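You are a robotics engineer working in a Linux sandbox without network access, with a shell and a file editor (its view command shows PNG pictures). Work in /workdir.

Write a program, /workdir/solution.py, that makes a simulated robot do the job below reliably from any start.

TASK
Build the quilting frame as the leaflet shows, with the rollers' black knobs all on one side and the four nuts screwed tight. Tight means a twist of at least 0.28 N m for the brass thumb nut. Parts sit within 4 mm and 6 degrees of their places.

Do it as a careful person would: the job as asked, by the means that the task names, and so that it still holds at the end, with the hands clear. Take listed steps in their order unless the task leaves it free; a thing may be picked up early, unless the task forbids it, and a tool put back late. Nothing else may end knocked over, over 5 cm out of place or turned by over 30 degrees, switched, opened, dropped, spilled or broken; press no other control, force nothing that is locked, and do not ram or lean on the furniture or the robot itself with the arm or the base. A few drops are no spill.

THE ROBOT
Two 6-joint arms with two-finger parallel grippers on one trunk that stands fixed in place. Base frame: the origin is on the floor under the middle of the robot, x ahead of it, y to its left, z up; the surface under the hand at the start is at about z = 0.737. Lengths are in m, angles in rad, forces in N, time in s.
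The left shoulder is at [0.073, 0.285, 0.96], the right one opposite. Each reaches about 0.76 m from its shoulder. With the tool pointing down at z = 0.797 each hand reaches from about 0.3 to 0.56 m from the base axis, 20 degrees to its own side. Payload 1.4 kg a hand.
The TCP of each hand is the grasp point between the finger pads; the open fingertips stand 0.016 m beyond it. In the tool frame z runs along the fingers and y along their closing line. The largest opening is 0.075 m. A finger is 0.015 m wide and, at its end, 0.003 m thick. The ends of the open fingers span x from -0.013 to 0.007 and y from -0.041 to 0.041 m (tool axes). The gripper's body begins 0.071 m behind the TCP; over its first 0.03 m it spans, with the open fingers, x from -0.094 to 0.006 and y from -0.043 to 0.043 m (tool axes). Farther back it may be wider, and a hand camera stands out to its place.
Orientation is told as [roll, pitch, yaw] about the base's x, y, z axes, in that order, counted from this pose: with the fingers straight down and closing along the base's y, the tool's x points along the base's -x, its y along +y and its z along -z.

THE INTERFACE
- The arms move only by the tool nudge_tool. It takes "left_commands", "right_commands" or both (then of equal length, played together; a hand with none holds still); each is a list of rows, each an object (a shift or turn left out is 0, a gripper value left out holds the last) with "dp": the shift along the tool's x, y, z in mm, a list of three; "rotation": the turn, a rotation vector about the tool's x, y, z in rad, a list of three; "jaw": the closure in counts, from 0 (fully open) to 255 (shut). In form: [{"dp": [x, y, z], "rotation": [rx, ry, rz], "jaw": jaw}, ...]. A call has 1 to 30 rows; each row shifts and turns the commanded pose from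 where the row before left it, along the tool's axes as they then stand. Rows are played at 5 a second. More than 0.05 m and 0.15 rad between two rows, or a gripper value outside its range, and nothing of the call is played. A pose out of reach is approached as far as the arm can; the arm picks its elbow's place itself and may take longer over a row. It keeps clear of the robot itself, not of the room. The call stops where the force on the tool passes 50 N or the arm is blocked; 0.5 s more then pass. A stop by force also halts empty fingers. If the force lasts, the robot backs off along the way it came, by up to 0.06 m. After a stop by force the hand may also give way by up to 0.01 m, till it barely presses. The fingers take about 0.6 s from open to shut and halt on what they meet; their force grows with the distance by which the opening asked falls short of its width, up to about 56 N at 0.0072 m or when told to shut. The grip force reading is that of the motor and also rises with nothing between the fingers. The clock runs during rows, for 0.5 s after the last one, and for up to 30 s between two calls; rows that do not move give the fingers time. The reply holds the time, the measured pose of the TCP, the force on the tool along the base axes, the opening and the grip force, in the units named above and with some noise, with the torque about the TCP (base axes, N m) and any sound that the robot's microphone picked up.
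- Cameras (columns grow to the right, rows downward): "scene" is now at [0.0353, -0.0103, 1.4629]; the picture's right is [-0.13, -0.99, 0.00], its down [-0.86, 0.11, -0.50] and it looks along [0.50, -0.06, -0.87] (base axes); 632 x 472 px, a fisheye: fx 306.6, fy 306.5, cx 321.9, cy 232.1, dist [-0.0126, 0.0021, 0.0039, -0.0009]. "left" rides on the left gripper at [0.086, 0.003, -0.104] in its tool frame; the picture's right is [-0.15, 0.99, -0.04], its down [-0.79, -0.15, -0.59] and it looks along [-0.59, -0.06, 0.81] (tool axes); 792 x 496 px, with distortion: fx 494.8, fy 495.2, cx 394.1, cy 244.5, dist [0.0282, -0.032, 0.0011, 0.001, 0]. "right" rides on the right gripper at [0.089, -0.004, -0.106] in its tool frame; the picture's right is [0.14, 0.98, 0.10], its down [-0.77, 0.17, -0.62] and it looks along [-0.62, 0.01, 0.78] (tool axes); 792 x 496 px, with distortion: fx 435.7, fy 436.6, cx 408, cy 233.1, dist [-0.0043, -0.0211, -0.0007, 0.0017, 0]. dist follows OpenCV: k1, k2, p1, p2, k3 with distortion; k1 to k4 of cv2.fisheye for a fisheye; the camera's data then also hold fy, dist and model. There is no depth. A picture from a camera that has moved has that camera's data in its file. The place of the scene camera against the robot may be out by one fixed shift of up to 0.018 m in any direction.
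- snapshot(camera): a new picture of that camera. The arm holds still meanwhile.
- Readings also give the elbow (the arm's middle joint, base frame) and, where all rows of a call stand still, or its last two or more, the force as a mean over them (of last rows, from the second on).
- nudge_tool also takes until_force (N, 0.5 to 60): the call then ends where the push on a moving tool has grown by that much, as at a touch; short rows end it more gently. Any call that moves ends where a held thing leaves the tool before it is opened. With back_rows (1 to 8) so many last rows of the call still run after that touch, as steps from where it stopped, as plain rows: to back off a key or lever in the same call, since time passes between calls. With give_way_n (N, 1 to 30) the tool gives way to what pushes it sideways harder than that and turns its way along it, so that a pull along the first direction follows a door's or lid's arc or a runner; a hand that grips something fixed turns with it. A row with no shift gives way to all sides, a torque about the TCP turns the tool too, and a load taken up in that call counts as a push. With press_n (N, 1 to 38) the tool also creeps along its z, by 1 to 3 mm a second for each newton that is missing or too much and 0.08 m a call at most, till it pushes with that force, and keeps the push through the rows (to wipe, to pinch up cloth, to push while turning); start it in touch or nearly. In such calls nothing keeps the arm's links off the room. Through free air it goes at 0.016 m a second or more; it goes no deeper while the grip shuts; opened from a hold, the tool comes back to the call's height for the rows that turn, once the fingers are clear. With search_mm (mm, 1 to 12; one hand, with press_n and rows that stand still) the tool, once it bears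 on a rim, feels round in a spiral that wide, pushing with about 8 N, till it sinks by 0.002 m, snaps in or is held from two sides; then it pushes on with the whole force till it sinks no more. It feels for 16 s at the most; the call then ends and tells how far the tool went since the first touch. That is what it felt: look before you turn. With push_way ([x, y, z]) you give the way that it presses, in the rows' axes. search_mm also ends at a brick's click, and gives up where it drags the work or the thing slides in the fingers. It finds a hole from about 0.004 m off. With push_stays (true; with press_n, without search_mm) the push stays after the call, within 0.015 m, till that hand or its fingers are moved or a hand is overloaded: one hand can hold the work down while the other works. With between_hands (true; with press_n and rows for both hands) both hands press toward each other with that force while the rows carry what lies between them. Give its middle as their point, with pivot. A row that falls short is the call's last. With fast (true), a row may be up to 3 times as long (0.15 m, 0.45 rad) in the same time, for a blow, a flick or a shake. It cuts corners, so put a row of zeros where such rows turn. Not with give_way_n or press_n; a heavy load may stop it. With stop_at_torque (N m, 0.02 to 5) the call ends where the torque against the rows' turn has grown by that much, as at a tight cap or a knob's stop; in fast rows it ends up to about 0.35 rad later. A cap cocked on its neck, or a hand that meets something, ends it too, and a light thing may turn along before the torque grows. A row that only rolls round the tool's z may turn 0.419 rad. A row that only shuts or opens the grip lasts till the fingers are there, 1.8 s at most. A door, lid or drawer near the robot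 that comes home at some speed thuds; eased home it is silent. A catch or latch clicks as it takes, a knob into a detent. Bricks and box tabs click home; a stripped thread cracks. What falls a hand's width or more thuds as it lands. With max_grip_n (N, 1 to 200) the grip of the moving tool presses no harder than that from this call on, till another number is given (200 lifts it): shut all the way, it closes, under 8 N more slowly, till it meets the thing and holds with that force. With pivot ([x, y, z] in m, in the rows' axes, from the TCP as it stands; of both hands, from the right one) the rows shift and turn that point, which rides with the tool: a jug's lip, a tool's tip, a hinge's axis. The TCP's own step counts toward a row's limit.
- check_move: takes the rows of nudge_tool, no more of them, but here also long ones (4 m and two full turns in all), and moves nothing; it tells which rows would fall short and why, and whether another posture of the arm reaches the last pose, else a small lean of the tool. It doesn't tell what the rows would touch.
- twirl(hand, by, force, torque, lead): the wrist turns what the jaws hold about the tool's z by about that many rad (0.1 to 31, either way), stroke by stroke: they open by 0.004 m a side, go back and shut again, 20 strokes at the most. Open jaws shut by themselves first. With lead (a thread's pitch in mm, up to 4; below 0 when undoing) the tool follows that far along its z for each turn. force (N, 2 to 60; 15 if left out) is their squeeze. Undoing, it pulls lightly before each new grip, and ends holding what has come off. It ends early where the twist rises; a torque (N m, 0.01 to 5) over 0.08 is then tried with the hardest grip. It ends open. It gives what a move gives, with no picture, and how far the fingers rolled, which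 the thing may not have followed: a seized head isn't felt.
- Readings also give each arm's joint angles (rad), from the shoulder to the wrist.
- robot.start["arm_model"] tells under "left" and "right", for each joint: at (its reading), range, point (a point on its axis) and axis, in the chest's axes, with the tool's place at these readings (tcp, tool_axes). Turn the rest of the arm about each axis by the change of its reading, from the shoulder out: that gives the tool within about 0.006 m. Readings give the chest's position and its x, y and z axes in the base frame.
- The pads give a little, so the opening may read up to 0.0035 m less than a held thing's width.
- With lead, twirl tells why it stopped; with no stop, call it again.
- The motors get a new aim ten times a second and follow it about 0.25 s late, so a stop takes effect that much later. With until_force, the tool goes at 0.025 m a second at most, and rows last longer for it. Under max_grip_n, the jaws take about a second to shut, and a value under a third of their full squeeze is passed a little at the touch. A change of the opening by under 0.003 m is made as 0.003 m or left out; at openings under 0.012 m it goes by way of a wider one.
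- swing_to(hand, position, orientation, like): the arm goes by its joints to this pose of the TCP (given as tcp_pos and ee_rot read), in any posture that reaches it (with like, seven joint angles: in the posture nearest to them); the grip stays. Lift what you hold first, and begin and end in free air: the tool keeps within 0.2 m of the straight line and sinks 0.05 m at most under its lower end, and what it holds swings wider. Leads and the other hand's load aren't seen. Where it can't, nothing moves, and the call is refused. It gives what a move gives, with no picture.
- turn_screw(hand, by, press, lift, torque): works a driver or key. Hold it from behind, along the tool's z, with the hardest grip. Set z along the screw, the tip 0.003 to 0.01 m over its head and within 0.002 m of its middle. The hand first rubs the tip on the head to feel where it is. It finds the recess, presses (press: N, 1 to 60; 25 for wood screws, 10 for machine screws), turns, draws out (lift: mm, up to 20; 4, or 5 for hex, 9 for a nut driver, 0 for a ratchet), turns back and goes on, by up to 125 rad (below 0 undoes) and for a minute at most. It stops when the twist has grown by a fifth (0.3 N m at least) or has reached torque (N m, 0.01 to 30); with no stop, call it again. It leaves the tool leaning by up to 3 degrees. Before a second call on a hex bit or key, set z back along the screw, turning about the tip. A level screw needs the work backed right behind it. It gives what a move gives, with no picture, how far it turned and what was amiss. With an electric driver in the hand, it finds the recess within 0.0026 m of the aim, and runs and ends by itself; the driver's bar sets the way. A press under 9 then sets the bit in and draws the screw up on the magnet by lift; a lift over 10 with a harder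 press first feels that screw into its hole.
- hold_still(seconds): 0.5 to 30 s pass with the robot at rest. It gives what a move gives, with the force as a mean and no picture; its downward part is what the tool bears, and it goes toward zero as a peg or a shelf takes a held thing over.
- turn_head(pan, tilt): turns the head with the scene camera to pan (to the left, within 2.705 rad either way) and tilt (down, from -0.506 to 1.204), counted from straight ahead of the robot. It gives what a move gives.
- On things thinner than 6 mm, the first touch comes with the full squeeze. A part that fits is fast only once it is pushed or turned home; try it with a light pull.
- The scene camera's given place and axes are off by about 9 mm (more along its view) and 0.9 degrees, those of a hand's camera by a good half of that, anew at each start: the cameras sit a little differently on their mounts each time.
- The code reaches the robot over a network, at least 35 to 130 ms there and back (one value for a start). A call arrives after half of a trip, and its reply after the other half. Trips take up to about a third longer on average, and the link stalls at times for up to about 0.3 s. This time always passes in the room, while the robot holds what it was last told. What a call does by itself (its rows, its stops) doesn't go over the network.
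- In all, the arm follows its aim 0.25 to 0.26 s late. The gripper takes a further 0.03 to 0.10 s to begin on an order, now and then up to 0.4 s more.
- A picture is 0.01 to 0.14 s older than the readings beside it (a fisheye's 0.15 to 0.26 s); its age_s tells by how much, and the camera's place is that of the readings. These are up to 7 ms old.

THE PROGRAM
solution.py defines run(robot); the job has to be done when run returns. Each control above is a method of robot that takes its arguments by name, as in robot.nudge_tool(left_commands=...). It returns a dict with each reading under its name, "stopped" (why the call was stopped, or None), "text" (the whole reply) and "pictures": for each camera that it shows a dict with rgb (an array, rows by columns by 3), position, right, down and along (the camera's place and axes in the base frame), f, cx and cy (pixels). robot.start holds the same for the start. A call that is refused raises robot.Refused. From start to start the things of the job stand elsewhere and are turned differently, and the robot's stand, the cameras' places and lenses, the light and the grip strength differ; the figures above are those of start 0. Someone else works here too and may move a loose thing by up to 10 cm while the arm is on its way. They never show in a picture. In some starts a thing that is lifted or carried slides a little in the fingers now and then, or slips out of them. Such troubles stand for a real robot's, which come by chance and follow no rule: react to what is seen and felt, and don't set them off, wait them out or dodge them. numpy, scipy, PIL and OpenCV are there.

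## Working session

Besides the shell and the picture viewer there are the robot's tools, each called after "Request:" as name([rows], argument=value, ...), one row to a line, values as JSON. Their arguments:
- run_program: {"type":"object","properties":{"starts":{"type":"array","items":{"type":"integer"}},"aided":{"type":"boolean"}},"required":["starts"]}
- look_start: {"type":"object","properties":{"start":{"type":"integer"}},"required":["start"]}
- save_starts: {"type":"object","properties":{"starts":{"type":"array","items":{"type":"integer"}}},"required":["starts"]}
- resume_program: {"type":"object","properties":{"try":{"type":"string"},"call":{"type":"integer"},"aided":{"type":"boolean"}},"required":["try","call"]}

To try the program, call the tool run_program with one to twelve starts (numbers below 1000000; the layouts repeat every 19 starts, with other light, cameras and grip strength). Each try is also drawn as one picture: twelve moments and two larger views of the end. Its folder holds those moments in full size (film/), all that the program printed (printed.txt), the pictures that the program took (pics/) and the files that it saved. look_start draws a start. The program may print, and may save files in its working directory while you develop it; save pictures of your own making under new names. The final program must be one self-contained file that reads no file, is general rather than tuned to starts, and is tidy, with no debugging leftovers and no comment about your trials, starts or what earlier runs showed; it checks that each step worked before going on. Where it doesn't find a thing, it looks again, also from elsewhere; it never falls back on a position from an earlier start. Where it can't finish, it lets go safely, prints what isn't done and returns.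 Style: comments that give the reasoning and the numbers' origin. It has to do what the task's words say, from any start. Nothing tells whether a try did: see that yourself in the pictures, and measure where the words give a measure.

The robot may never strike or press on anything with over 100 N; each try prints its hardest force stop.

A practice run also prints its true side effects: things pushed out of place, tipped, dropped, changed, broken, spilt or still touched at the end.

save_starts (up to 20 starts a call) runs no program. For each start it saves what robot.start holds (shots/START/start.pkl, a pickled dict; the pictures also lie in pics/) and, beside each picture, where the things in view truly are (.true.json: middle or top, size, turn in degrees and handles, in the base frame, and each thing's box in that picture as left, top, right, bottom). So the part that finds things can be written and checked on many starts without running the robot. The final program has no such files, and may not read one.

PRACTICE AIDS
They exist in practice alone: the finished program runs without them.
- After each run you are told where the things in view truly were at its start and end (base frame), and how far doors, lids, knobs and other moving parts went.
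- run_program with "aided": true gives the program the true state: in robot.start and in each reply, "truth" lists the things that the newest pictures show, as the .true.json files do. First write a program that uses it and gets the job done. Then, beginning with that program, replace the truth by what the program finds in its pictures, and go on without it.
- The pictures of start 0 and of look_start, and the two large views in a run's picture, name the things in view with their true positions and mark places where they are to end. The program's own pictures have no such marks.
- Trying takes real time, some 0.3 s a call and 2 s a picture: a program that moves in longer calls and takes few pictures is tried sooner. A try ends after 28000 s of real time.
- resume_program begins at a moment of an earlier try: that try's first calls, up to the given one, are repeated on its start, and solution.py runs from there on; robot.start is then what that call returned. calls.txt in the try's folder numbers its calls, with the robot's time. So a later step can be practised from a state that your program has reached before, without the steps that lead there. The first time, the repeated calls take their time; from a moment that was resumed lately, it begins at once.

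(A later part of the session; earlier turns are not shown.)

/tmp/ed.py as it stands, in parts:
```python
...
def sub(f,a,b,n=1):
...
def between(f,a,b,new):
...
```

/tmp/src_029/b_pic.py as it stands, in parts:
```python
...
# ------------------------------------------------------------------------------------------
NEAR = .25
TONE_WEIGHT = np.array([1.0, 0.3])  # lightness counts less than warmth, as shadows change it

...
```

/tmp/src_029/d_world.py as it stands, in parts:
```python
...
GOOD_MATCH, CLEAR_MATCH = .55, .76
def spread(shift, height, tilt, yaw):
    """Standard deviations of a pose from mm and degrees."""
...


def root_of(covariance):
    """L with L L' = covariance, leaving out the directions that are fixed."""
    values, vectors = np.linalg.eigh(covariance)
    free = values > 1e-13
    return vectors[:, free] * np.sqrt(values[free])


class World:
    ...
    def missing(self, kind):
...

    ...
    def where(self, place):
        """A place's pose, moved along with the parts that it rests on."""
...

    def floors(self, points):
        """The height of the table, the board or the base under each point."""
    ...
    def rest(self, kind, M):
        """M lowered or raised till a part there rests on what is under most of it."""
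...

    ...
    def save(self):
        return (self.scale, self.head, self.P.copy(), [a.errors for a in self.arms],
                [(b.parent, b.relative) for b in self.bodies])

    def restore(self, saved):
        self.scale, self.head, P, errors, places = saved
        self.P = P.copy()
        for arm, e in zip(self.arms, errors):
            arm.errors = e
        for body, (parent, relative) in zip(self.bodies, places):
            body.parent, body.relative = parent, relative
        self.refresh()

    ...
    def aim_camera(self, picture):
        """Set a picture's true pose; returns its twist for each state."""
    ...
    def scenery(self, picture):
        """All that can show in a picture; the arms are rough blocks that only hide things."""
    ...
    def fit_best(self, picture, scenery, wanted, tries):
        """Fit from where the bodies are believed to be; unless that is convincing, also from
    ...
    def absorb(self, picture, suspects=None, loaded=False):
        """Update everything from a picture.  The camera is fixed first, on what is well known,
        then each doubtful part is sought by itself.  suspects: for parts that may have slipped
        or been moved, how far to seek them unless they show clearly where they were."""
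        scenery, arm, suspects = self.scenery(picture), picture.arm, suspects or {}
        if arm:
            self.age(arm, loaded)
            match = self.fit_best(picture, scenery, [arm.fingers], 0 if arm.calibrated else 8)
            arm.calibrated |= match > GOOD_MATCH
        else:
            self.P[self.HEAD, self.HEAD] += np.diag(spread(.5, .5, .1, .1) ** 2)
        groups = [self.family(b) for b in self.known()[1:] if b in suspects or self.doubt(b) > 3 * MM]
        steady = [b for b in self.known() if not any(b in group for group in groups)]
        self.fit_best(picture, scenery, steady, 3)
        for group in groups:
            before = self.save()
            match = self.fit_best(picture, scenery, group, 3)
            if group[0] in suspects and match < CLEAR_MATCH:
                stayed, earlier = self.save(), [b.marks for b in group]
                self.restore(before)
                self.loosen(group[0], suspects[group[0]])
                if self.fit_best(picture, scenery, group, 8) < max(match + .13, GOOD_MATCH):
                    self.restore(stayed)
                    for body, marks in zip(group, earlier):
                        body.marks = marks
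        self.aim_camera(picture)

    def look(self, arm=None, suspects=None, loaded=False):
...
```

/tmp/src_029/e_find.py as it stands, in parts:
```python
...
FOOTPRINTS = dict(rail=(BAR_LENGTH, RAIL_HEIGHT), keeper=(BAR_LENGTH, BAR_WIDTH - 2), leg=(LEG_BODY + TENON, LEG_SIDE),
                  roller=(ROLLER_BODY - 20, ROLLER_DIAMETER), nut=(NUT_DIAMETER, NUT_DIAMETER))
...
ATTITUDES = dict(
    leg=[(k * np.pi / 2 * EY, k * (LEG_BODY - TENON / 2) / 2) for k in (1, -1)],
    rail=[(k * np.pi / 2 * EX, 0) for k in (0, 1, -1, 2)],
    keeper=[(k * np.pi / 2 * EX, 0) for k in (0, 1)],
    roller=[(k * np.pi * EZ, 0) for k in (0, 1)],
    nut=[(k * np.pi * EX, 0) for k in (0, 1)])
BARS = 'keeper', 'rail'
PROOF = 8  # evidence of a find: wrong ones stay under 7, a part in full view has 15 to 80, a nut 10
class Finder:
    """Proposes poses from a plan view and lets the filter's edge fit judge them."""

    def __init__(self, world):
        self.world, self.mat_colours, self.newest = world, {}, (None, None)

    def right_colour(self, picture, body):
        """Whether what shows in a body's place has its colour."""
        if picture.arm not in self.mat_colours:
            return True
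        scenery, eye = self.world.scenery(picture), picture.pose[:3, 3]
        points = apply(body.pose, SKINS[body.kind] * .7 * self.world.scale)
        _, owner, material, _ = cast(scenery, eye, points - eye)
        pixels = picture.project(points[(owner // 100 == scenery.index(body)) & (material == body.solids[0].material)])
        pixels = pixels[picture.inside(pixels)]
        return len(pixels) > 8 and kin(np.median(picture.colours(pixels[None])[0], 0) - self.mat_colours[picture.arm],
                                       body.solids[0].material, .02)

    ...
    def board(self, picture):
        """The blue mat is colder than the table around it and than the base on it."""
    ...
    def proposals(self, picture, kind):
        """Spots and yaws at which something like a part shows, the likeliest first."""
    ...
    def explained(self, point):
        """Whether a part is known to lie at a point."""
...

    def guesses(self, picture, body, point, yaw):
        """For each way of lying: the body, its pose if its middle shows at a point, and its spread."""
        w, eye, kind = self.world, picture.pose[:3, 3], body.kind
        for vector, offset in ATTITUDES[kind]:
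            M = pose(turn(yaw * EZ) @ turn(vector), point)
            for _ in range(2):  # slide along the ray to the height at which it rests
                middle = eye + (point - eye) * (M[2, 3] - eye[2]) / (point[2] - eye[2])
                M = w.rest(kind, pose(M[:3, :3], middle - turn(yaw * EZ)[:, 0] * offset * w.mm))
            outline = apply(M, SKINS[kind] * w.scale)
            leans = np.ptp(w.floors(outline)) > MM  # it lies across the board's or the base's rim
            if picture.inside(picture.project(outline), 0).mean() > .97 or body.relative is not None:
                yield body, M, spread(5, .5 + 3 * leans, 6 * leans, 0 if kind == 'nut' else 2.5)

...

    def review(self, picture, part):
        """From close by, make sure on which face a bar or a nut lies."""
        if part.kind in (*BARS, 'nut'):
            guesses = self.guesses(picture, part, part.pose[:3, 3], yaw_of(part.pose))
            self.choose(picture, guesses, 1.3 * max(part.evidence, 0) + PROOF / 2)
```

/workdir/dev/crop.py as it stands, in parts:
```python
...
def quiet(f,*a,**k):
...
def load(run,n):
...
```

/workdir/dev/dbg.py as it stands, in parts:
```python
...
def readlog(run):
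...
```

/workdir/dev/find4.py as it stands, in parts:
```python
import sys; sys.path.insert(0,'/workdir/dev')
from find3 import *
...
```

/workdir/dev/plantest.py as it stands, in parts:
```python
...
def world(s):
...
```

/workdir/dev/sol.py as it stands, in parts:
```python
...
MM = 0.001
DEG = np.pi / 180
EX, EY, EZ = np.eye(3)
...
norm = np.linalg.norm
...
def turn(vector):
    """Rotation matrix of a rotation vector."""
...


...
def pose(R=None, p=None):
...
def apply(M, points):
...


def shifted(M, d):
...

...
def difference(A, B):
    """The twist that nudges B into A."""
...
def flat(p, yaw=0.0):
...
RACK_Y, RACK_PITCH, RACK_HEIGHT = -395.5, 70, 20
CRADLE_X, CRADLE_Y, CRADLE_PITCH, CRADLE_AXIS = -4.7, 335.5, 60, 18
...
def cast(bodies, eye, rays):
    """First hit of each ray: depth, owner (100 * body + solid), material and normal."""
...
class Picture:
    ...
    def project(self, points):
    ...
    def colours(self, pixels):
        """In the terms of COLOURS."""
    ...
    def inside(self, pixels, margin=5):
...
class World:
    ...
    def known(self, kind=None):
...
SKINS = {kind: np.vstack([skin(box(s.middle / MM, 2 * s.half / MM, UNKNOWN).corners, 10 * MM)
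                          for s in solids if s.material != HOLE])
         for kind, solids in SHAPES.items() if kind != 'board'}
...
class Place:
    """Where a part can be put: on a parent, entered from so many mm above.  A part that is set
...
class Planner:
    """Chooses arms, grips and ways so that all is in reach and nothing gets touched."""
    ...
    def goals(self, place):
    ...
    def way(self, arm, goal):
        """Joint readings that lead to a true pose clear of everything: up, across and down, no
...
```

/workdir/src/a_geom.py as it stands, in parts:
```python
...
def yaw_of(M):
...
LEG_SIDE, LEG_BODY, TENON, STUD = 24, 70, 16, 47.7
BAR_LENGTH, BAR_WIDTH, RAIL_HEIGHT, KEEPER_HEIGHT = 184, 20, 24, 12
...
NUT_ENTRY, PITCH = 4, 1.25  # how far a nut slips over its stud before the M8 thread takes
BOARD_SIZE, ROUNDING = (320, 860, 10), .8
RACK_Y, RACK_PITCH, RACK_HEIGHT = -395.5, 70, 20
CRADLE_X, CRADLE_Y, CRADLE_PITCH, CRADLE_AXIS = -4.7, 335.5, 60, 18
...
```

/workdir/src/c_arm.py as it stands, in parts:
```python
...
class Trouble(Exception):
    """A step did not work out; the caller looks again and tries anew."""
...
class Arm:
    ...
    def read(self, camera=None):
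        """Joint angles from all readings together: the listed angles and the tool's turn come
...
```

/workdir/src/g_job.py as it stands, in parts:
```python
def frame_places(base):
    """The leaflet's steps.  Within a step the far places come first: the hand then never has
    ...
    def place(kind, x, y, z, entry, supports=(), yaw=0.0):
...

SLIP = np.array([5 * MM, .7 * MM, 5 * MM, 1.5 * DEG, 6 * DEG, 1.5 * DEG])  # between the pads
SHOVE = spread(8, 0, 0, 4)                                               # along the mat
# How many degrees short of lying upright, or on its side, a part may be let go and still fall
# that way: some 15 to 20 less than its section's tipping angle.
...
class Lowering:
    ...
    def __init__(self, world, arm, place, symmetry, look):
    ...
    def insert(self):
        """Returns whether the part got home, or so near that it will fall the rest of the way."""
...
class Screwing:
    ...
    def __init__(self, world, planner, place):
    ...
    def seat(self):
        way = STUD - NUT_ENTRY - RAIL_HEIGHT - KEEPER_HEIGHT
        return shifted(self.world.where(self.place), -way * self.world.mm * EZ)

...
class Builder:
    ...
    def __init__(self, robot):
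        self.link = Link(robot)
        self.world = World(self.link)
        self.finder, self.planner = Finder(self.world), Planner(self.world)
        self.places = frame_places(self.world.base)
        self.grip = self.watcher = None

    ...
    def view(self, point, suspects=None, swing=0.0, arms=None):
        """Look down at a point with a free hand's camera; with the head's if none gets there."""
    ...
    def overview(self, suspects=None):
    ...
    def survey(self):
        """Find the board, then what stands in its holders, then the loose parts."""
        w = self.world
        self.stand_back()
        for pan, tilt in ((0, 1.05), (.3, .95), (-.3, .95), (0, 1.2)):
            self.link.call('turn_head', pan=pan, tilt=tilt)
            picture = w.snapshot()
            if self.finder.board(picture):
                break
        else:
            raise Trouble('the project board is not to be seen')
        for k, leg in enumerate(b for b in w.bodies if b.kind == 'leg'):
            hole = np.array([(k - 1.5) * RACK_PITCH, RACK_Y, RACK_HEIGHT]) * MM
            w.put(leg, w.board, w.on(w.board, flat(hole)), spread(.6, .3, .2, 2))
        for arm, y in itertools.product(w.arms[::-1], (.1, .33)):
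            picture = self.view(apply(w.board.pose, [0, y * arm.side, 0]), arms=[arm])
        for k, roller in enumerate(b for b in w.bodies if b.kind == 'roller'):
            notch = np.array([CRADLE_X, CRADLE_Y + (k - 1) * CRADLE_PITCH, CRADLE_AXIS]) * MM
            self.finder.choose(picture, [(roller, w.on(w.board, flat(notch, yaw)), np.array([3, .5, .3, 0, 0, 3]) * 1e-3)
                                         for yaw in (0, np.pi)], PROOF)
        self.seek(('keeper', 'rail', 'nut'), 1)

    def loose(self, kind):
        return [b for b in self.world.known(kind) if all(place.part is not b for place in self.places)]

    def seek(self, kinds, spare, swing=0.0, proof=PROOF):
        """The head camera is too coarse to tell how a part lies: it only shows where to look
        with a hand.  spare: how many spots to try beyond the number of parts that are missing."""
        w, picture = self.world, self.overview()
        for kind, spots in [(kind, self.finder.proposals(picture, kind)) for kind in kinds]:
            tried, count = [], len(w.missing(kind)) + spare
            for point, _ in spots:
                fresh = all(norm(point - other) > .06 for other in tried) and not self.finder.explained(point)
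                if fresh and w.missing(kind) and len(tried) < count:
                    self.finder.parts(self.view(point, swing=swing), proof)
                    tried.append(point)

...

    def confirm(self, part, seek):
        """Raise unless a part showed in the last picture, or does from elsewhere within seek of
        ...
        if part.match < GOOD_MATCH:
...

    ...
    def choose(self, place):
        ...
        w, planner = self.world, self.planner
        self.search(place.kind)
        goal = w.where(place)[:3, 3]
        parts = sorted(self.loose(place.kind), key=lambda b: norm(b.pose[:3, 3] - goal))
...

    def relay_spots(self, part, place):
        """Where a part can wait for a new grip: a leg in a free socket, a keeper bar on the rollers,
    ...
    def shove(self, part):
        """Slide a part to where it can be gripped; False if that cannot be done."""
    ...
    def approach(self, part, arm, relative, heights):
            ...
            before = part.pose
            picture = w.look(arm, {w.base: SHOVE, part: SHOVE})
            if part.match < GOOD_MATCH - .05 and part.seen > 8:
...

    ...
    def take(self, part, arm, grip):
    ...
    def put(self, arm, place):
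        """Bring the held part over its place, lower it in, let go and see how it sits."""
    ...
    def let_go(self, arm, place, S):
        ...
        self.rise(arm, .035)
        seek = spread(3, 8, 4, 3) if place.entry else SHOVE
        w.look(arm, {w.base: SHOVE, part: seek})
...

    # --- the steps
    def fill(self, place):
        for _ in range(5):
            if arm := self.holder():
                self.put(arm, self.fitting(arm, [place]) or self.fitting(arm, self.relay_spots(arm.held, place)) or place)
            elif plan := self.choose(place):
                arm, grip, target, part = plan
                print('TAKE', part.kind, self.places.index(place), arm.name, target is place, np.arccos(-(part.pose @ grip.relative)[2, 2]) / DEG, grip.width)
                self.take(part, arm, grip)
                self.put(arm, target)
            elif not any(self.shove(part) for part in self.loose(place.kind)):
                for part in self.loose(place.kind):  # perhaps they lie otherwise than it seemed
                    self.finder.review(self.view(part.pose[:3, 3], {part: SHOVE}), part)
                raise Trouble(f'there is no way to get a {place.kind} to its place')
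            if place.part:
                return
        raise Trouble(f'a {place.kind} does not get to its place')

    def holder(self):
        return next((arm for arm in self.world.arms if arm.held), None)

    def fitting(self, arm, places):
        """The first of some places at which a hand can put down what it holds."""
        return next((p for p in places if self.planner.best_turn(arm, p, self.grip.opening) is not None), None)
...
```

View /workdir/pics/a.png

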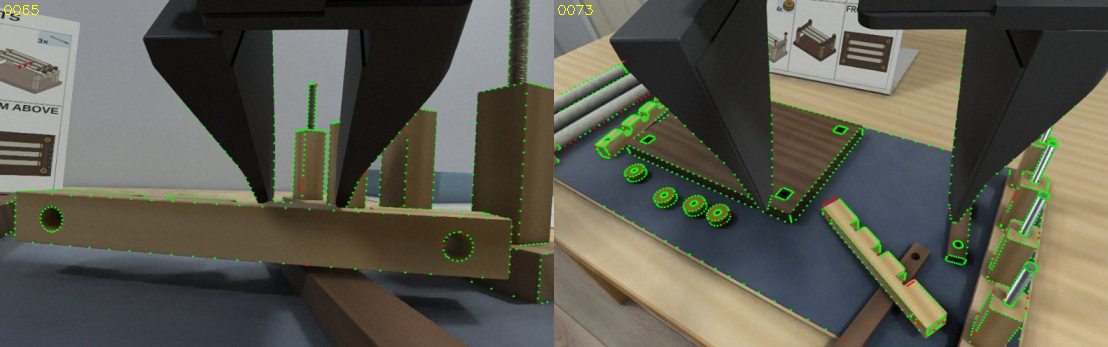

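```bash
cd /workdir && cat > /tmp/e4.py <<'E'
import sys; sys.path.insert(0,'/workdir/dev')
from ed import *
f='e_find.py'
sub(f,'''    def __init__(self, world):
        self.world, self.mat_colours, self.newest = world, {}, (None, None)
''','''    def __init__(self, world, seats):
        self.world, self.seats = world, seats  # seats: the holders' and the frame's places
        self.mat_colours, self.newest = {}, (None, None)

    def knob_shows(self, picture, roller):
        """A roller's edges are much alike either way round, but its knob's end is far darker."""
        knob = roller.solids[-1]
        points = (knob.middle + .7 * (knob.corners - knob.middle)) * self.world.scale
        ends = np.array([picture.project(apply(roller.pose, points * [k, 1, 1])) for k in (1, -1)])
        return np.less(*np.median(picture.colours(ends)[..., 2], axis=1))
''')
sub(f,'''        if picture.arm not in self.mat_colours:
            return True
        scenery, eye''','''        if body.kind == 'roller' and not self.knob_shows(picture, body):
            return False
        if picture.arm not in self.mat_colours:
            return True
        scenery, eye''')
between(f,'    def guesses(self','    def review','''    def in_view(self, picture, kind, M):
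        return picture.inside(picture.project(apply(M, SKINS[kind] * self.world.scale)), 0).mean() > .97

    def guesses(self, picture, body, point, yaw, tumbled=False):
        """For each way of lying: the body, its pose if its middle shows at a point, and its spread.
        A part that has tumbled may lie on another one, and a nut may stand on its rim."""
        w, eye, kind = self.world, picture.pose[:3, 3], body.kind
        ways, lift, swivel = [(yaw, *way) for way in ATTITUDES[kind]], tumbled * .01, 2.5 * (kind != 'nut')
        if tumbled and kind == 'nut':
            ways, lift, swivel = [(k * np.pi / 4, np.pi / 2 * EX, 0) for k in range(8)], 0, 12
        for yaw, vector, offset in ways:
            M = pose(turn(yaw * EZ) @ turn(vector), point)
            for _ in range(2):  # slide along the ray to the height at which it rests
                middle = eye + (point - eye) * (M[2, 3] - eye[2]) / (point[2] - eye[2])
                M = shifted(w.rest(kind, pose(M[:3, :3], middle - turn(yaw * EZ)[:, 0] * offset * w.mm)), lift * EZ)
            leans = np.ptp(w.floors(apply(M, SKINS[kind] * w.scale))) > MM  # across the board's or the base's rim
            if self.in_view(picture, kind, M) or body.relative is not None:
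                yield body, M, TUMBLE if lift else spread(5, .5 + 3 * leans, 6 * leans, swivel)

    def choose(self, picture, guesses, needed):
        """Adopt the guess with the most evidence, if that is more than needed; returns its body."""
        w, chosen = self.world, None
        before = best = w.save()
        for body, M, deviations in list(guesses):
            w.restore(before)
            w.put(body, w.board, M, deviations)
            w.fit_best(picture, w.scenery(picture), [body], 6 if deviations[3] else 3)
            print('         try', body.kind, M[:3, 3].round(3).tolist(), np.round(body.marks, 2).tolist(), self.right_colour(picture, body))
            if body.match > GOOD_MATCH - .05 and body.evidence > needed and self.right_colour(picture, body):
                chosen, best, needed = body, w.save(), body.evidence + 2  # the likelier guesses come first
        w.restore(best)
        w.aim_camera(picture)
        return chosen

    def seated(self, picture, kind):
        """Seek missing parts at the free seats for their kind."""
        w = self.world
        for seat in self.seats:
            M = w.where(seat)
            if seat.kind == kind and w.missing(kind) and not self.explained(M[:3, 3]) and self.in_view(picture, kind, M):
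                deviations = np.r_[abs(M[:3, 0]) * 2.5 * (kind == 'roller') + .5, 0, 0, 3 + 30 * (kind == 'leg')] * 1e-3
                self.choose(picture, [(w.missing(kind)[0], M @ flat(0 * EZ, yaw), deviations) for yaw in (0, np.pi)], PROOF)

    def parts(self, picture, proof=PROOF, tumbled=()):
        """Seek all missing parts in a hand's picture; those of some kinds may have tumbled.  In some
        light the two kinds of bar look much alike, so both are tried wherever one of them may lie."""
        w, tried = self.world, []
        for kind in tumbled:
            self.seated(picture, kind)
        for kind in (kind for kind in FOOTPRINTS if w.missing(kind)):
            alike, needed = BARS if kind in BARS else (kind,), proof / (2 if kind == 'nut' else 1)
            spots = (spot for spot in self.proposals(picture, kind) if not self.explained(spot[0])
                     and all(kinds != alike or norm(spot[0] - point) > .01 for kinds, point in tried))
            for point, yaw in itertools.islice(spots, len(w.missing(kind)) + 2):
                tried.append((alike, point))
                bodies = [w.missing(k)[0] for k in alike if w.missing(k) and w.missing(kind)]
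                found = self.choose(picture, [g for body in bodies for g in self.guesses(picture, body, point, yaw)], needed)
                for body in [found] if found else bodies:
                    if body.kind in tumbled and not (found and found.match > CLEAR_MATCH):
                        self.choose(picture, self.guesses(picture, body, point, yaw, True),
                                    self.surpassing(found) if found else 1.3 * needed)

    @staticmethod
    def surpassing(part):
        """The evidence that it takes to overturn what is believed of a part."""
        return 1.3 * max(part.evidence, 0) + PROOF / 2

''')
sub(f,'self.choose(picture, guesses, 1.3 * max(part.evidence, 0) + PROOF / 2)','self.choose(picture, guesses, self.surpassing(part))')
f='d_world.py'
sub(f,'''def root_of(''','''# How far a part is sought that may have slid between the pads, along the mat, or onto something.
SLIP = np.array([5 * MM, .7 * MM, 5 * MM, 1.5 * DEG, 6 * DEG, 1.5 * DEG])
SHOVE, TUMBLE = spread(8, 0, 0, 4), spread(7, 7, 6, 4)


def root_of(''')
sub(f,'[(b.parent, b.relative) for b in self.bodies])','[(b.parent, b.relative, b.marks) for b in self.bodies])')
sub(f,'''        for body, (parent, relative) in zip(self.bodies, places):
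            body.parent, body.relative = parent, relative
''','''        for body, belief in zip(self.bodies, beliefs):
            body.parent, body.relative, body.marks = belief
''')
sub(f,'errors, places = saved','errors, beliefs = saved')
sub(f,'''                stayed, earlier = self.save(), [b.marks for b in group]
''','''                stayed = self.save()
''')
sub(f,'''                    self.restore(stayed)
                    for body, marks in zip(group, earlier):
                        body.marks = marks
''','''                    self.restore(stayed)
''')
f='g_job.py'
between(f,'SLIP = np','# How many degrees','''def holder_places(board):
    """Where the legs and the rollers wait."""
    return ([Place('leg', board, flat(np.array([k * RACK_PITCH, RACK_Y, RACK_HEIGHT]) * MM)) for k in np.arange(-1.5, 2)]
            + [Place('roller', board, flat(np.array([CRADLE_X, CRADLE_Y + k * CRADLE_PITCH, CRADLE_AXIS]) * MM))
               for k in (-1, 0, 1)])


''')
sub(f,'''        self.finder, self.planner = Finder(self.world), Planner(self.world)
        self.places = frame_places(self.world.base)
''','''        self.places, self.holders = frame_places(self.world.base), holder_places(self.world.board)
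        self.finder, self.planner = Finder(self.world, self.holders + self.places), Planner(self.world)
''')
between(f,"        for k, leg in enumerate(b for b in w.bodies",'    def loose(self','''        for leg, hole in zip(w.missing('leg'), self.holders):
            w.put(leg, w.board, w.where(hole), spread(.6, .3, .2, 2))
        for arm, y in itertools.product(w.arms[::-1], (.1, .33)):
            picture = self.view(apply(w.board.pose, [0, y * arm.side, 0]), arms=[arm])
        self.finder.seated(picture, 'roller')
        # A part that stays unknown may be bumped into, or have another laid on it.
        for swing in (0, .6, -.6):
            self.seek([kind for kind in ('keeper', 'rail', 'nut', 'roller') if w.missing(kind)], 1, swing, tumbled=['roller'])

''')
between(f,'    def seek(self','    def confirm','''    def seek(self, kinds, spare, swing=0.0, **options):
        """The head camera is too coarse to tell how a part lies: it only shows where to look
        with a hand.  spare: how many spots to try beyond the number of parts that are missing."""
        w, picture = self.world, self.overview() if kinds else None
        for kind, spots in [(kind, self.finder.proposals(picture, kind)) for kind in kinds]:
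            tried, count = [], len(w.missing(kind)) + spare
            for point, _ in spots:
                fresh = all(norm(point - other) > .06 for other in tried) and not self.finder.explained(point)
                if fresh and w.missing(kind) and len(tried) < count:
                    self.finder.parts(self.view(point, swing=swing), **options)
                    tried.append(point)

    def search(self, kind):
        """Look till a part of this kind is at hand: where the head camera suggests, then all
        over the work area, beginning where one was last seen or else behind the leg rack."""
        w = self.world
        last = next((b.pose[:2, 3] for b in w.missing(kind) if b.pose[2, 3]), apply(w.board.pose, [0, -.48, 0])[:2])
        spots = apply(w.board.pose, [[x, y, 0] for x in (0, -.18, .16) for y in np.arange(-.48, .5, .16)])
        spots = sorted([np.r_[last, spots[0, 2]], *spots], key=lambda spot: norm(spot[:2] - last))
        for swing, count, proof in ((0, 1, PROOF), (.7, 1, PROOF), (-.7, None, .7 * PROOF), (.4, None, .4 * PROOF)):
            for spot in [None, *spots[:count]]:
                # The first round is also for a part that is not needed yet, but may be in the way.
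                if not w.missing(kind) or self.loose(kind) and swing:
                    return
                if spot is None:
                    self.seek([kind], 1 if self.loose(kind) else 3, swing, proof=proof, tumbled=[kind])
                else:
                    self.finder.parts(self.view(spot, swing=swing), proof, [kind])

''')
sub(f,'picture = w.look(arm, {w.base: SHOVE, part: SHOVE})','picture = w.look(arm, {w.base: SHOVE, part: TUMBLE})')
between(f,'        seek = spread(3, 8, 4, 3) if','    # --- the steps','''        w.look(arm, {w.base: SHOVE, part: TUMBLE})
        self.confirm(part, TUMBLE)
        if place.entry and not self.adopt(part, place):
            raise Trouble(f'a {part.kind} does not sit right')

    def adopt(self, part, place):
        """Whether a part sits in a place; the seat then tells its pose better than a picture does."""
        M = min(self.planner.goals(place), key=lambda M: norm(difference(part.pose, M)))
        axis = 0 if part.kind == 'roller' else 2
        print('      sits', difference(part.pose, M) * 1000, part.match)
        if norm((part.pose - M)[:3, 3]) > .0028 or norm((part.pose - M)[:3, axis]) > 2.5 * DEG:
            return False
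        self.world.put(part, place.parent, M, spread(.35, .8 if part.kind == 'nut' else .1, .05, 2 * (part.kind == 'leg')))
        place.part = part
        return True

''')
sub(f,'''        self.search(place.kind)
        goal = w''','''        goal = w''')
between(f,'    def fill(self','    def holder(','''    def fill(self, place):
        for _ in range(5):
            if not self.holder():
                self.search(place.kind)
            if arm := self.holder():
                self.put(arm, self.fitting(arm, [place]) or self.fitting(arm, self.relay_spots(arm.held, place)) or place)
            elif any(self.adopt(part, place) for part in self.loose(place.kind)):
                return
            elif plan := self.choose(place):
                arm, grip, target, part = plan
                print('TAKE', part.kind, self.places.index(place), arm.name, target is place, np.arccos(-(part.pose @ grip.relative)[2, 2]) / DEG, grip.width)
                self.take(part, arm, grip)
                self.put(arm, target)
            elif not any(self.shove(part) for part in self.loose(place.kind)):
                for part in self.loose(place.kind):  # perhaps they lie otherwise than it seemed
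                    self.finder.review(self.view(part.pose[:3, 3], {part: TUMBLE}), part)
                raise Trouble(f'there is no way to get a {place.kind} to its place')
            if place.part:
                return
        raise Trouble(f'a {place.kind} does not get to its place')

''')
sub(f,'''        print('      sits', difference(part.pose, M) * 1000, part.match)
''','''        print('      sits', difference(part.pose, M) * 1000, part.match) if norm((part.pose - M)[:3, 3]) < .03 else 0
''')
E
python /tmp/e4.py && bash dev/build.sh && cat dev/find4.py && sed -n 1,30p dev/crop.py
```

```text
import sys; sys.path.insert(0,'/workdir/dev')
from find3 import *
for run in sys.argv[1:]:
    if ':' in run: r,n=run.split(':'); test(r,int(n),True); continue
    for n in [i for i,(n,k,r) in enumerate(readlog(run)) if k.get('camera') in('left','right')][4:8]: test(run,n)
import sys; sys.path.insert(0,'/workdir/dev')
from dbg import *
import dbg
def quiet(f,*a,**k):
    so=sys.stdout; sys.stdout=open('/dev/null','w')
    try: return f(*a,**k)
    finally: sys.stdout=so
def crop(w,pic,b,W=790,H=230,dots=True):
    px=pic.project(apply(b.pose,SKINS[b.kind]*w.scale)); lo,hi=px.min(0),px.max(0); c=(lo+hi)/2; sc=min(W/(hi[0]-lo[0]+24),H/(hi[1]-lo[1]+16)); s=-sc if pic.arm else sc
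    A=np.array([[s,0,W/2-s*c[0]],[0,s,H/2-s*c[1]]]); im=cv2.warpAffine(np.uint8(pic.rgb[...,::-1]),A,(W,H),flags=cv2.INTER_CUBIC)
    E=Edges(pic,w.scenery(pic),[b])
    if len(E.pixels) and dots:
        o,wt=E.candidates(pic,4); _,bel=nearest_edges(o,wt,0*o[:,0],1.2)
        for p,x,st in zip(E.pixels,bel,E.strength): cv2.circle(im,tuple(((A[:,:2]@p+A[:,2])*16).round().astype(int)),int(12+20*st),(0,255,0) if x>.4 else (0,0,255),-1,cv2.LINE_AA,4)
    return im
def fit_at(w,pic,kind,p,yaw,att):
    for b in w.known(kind):
        if norm(b.pose[:2,3]-p[:2])<.04: w.forget(b)
    F=Finder(w); b=w.missing(kind)[0]; sp=min(F.proposals(pic,kind),key=lambda s:norm(s[0][:2]-p[:2])); M=F.attitudes(pic,kind,*sp)[att]
    leans=np.ptp(w.floors(apply(M,SKINS[kind]*w.scale)))>MM
    w.put(b,w.board,M,spread(5,.5+3*leans,6*leans,2.5)); w.fit_best(pic,w.scenery(pic),[b],6); w.aim_camera(pic); return b
def load(run,n):
    w,pic,a,k=loadlook(run,n); dbg._absorb(w,pic,*a,**k); return w,pic
def sheet(ims,cols=2):
    ims+=[0*ims[0]]*(-len(ims)%cols); cv2.imwrite('/workdir/pics/a.png',np.vstack([np.hstack(ims[i:i+cols]) for i in range(0,len(ims),cols)]))
```

```bash
cd /workdir && cat > /tmp/e5.py <<'E'
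import sys; sys.path.insert(0,'/workdir/dev')
from ed import *
f='e_find.py'
between(f,'        for seat in self.seats:','    def parts(self','''        # A roller can lie farther along its cradle, and a nut farther down its stud.
        deviations = 1e-3 * np.array([3 if kind == 'roller' else .5, .5, 4 if kind == 'nut' else .3, 0, 0, 20])
        for M in (w.where(seat) for seat in self.seats if seat.kind == kind):
            free = all(norm((b.pose - M)[:3, 3]) > .02 for b in w.known(kind))
            if free and w.missing(kind) and self.in_view(picture, kind, M):
                self.choose(picture, [(w.missing(kind)[0], M @ flat(0 * EZ, yaw), deviations) for yaw in (0, np.pi)], PROOF)

''')
f='g_job.py'
sub(f,'''        axis = 0 if part.kind == 'roller' else 2
''','''        if part.kind == 'nut':  # it may be anywhere down its thread
            M = shifted(M, np.clip((part.pose - M)[2, 3], -THREAD * MM, 0) * EZ)
        axis = 0 if part.kind == 'roller' else 2
''')
sub(f,'''        way = STUD - NUT_ENTRY - RAIL_HEIGHT - KEEPER_HEIGHT
        return shifted(self.world.where(self.place), -way * self.world.mm * EZ)''','''        return shifted(self.world.where(self.place), -THREAD * self.world.mm * EZ)''')
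sub('a_geom.py','''BOARD_SIZE, ROUNDING = (320, 860, 10), .8
''','''THREAD = STUD - NUT_ENTRY - RAIL_HEIGHT - KEEPER_HEIGHT  # how far it then has to be turned down
ROUNDING = .8  # the radius of the wooden parts' edges
BOARD_SIZE = 320, 860, 10
''')
sub('b_pic.py','NEAR = .25\n','NEAR = .25  # m; the depth up to which a hand camera tells edges a millimetre apart\n')
E
python /tmp/e5.py && bash dev/build.sh && cat > dev/find5.py <<'E'
"""find5 RUN:n:kind ...  forget nothing, run parts with tumbled"""
import sys; sys.path.insert(0,'/workdir/dev')
from crop import *
import io,contextlib
for a in sys.argv[1:]:
    run,n,kind=a.split(':'); w,pic=load(run,int(n)); F=Finder(w,holder_places(w.board)+frame_places(w.base)); F.mat_colours=w.builder.finder.mat_colours
    miss=w.missing(kind); t=time.time(); o=io.StringIO()
    with contextlib.redirect_stdout(o): F.parts(pic,PROOF,[kind]) if int(n)>16 else F.seated(pic,kind)
    tries=[(l.split('] [')[1].strip()) for l in o.getvalue().split('\n') if 'try '+kind in l and ', -' not in l.split('] [')[1]]
    print(a,'%.0fs'%(time.time()-t),*tries[:8],'=>',[((b.pose[:3,3]*1000).round().tolist(),round(yaw_of(b.pose)/DEG),round(np.arccos(b.pose[2,2])/DEG)) for b in miss if b.relative is not None])
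E
grep -E "look #(3[3-5][0-9]) (left|right)" runs/029_start142/log.txt | cut -c1-20 | tr '\n' ' '; grep -E "look #(89|90|91)[0-9] (left|right)" runs/029_start141/log.txt | cut -c1-20 | tr '\n' ' '
```

```text
  look #337 left cam   look #341 right ca   look #345 left cam   look #348 right ca   look #353 left cam   look #358 left cam   look #893 right ca   look #897 right ca   look #899 right ca   look #904 right ca   look #906 right ca   look #911 right ca   look #913 right ca   look #915 right ca   look #917 right ca   look #919 right ca 
```

```bash
cd /workdir && python dev/find5.py 031_start118:88:rail 029_start142:337:roller 029_start142:341:roller 029_start142:345:roller 029_start142:353:roller 029_start141:893:nut 029_start141:897:nut 029_start141:899:nut 029_start141:904:nut; for r in 62 73 133 134 141 142 146 148; do n=$(grep -E "look #[0-9]+ left" runs/029_start$r/log.txt | sed -n 2p | cut -d' ' -f4 | tr -d '#'); echo 029_start$r:$n:roller; done | xargs python dev/find5.py | cut -c1-260; python - <<'E'
import sys; sys.path.insert(0,'/workdir/dev')
from dbg import *
print([(t['centre'],t['yaw'],t['tilt']) for t in readlog('029_start142')[334][2].get('truth') if 'roller' in t['name']])
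E
```

```text
031_start118:88:rail 5s 0.67, 177.3, 11.03] True 0.79, 166.8, 31.13] True => [([496.0, -275.0, 771.0], 65, 88)]
029_start142:337:roller 4s 0.84, 111.15, 27.67] True => [([520.0, 476.0, 780.0], -1, 2)]
029_start142:341:roller 3s => []
029_start142:345:roller 5s 0.85, 109.99, 27.98] True => [([520.0, 477.0, 780.0], -1, 2)]
029_start142:353:roller 0s => []
029_start141:893:nut 2s 0.0, 0.0, 0.0] False 0.0, 0.0, 0.0] False 0.65, 41.65, 0.33] True 0.81, 33.95, 6.58] True 0.85, 24.9, 4.91] True => [([382.0, -83.0, 766.0], -166, 90)]
029_start141:897:nut 2s 0.0, 0.0, 0.0] False 0.0, 0.0, 0.0] False 0.64, 40.65, 0.95] True 0.84, 34.1, 8.37] True 0.87, 26.2, 6.5] True => [([382.0, -83.0, 766.0], -166, 90)]
029_start141:899:nut 2s 0.0, 0.0, 0.0] False 0.0, 0.0, 0.0] False 0.67, 38.35, 1.85] True 0.8, 30.8, 6.24] True 0.83, 27.2, 5.78] True => [([382.0, -83.0, 766.0], -167, 90)]
029_start141:904:nut 2s 0.69, 44.0, 4.67] True 0.65, 41.05, 2.94] True => []
029_start62:13:roller 1s 0.86, 89.16, 22.11] True 0.57, 88.88, 4.01] False 0.87, 95.51, 22.78] True 0.59, 93.18, 5.43] False 0.87, 96.01, 23.97] True 0.64, 89.18, 8.55] False => [([540.0, 226.0, 775.0], -4, 0), ([543.0, 284.0, 775.0], -4, 0), ([547.0, 341.0, 7
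029_start73:13:roller 0s 0.83, 90.15, 22.43] True 0.81, 65.83, 20.23] False => [([386.0, 489.0, 773.0], 2, 0)]
029_start133:13:roller 0s => []
029_start134:12:roller 0s => []
029_start141:13:roller 0s 0.86, 79.11, 19.42] True 0.73, 62.83, 17.15] False 0.86, 82.4, 19.01] True 0.85, 63.63, 17.83] False 0.86, 83.84, 19.75] True 0.86, 63.95, 18.62] False => [([510.0, 239.0, 773.0], -2, 0), ([512.0, 296.0, 773.0], -2, 0), ([514.0, 354.0
029_start142:13:roller 0s 0.85, 95.25, 22.86] True 0.84, 68.71, 20.33] False 0.86, 96.46, 22.86] True 0.78, 78.46, 17.97] False 0.85, 96.61, 23.8] True 0.67, 90.78, 13.97] False => [([512.0, 371.0, 772.0], -1, 0), ([513.0, 428.0, 772.0], -1, 0), ([514.0, 485.0
029_start146:13:roller 0s 0.86, 89.41, 22.58] True 0.84, 66.09, 20.3] False => [([450.0, 537.0, 766.0], 2, 0)]
029_start148:13:roller 0s 0.86, 88.42, 22.73] True 0.85, 66.69, 20.32] False 0.87, 85.78, 24.19] True 0.84, 63.45, 21.47] False => [([518.0, 439.0, 764.0], -1, 0), ([519.0, 497.0, 764.0], -1, 0)]
[([0.537, 0.467, 0.781], -3.0, 44), ([0.541, 0.087, 0.858], -93.0, 11), ([0.58, 0.085, 0.858], -93.0, 11)]
```

```bash
cd /workdir && cat > /tmp/kn.py <<'E'
import sys,re; sys.path.insert(0,'/workdir/dev')
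from crop import *
A=[];B=[]
for d in sorted(glob.glob('/workdir/runs/029*')+glob.glob('/workdir/runs/023*')):
    run=os.path.basename(d); ns=[int(m) for m in re.findall(r'look #(\d+) (?:left|right)',open(d+'/log.txt').read())]
    for n in ns[2:6]+ns[10:200:12]:
        try: w,pic=load(run,n)
        except Exception as e: continue
        if w.missing('roller'):
            F=Finder(w,holder_places(w.board)); F.in_view=lambda *a:True; F.knob_shows=lambda p,r:abs(yaw_of(r.pose))<1; quiet(F.seated,pic,'roller')
        scn=w.scenery(pic); eye=pic.pose[:3,3]
        for r in w.known('roller'):
            knob=r.solids[-1]; pts=(knob.middle+.7*(knob.corners-knob.middle))*w.scale; L=[]
            for k in (1,-1,.5,-.5):
                P=apply(r.pose,pts*[k,1,1]); px=pic.project(P); dep,own,_,_=cast(scn,eye,P-eye)
                ok=pic.inside(px)&((dep>1)|(own//100==scn.index(r)))&((P-eye)@pic.pose[:3,2]>.05)
                L.append(np.median(pic.colours(px[ok][None])[0,:,2]) if ok.mean()>.5 else np.nan)
            A.append(L[0]-L[2]); B.append(L[1]-L[3])
for x in (A,B):
    x=np.array(x); x=x[np.isfinite(x)]; print(len(x),np.round(np.percentile(x,[0,1,5,25,50,75,95,99,100]),2).tolist())
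d=np.array(A)-np.array(B); d=d[np.isfinite(d)]; print(len(d),np.round(np.percentile(d,[0,5,50,95,99,100]),2).tolist())
E
python /tmp/kn.py
```

```text
156 [-1.65, -1.6, -1.41, -1.24, -1.15, -0.89, -0.55, -0.16, 0.02]
49 [-1.26, -1.14, -0.98, -0.84, 0.03, 0.22, 0.55, 0.61, 0.63]
14 [-1.84, -1.69, -0.33, -0.22, -0.22, -0.22]
```

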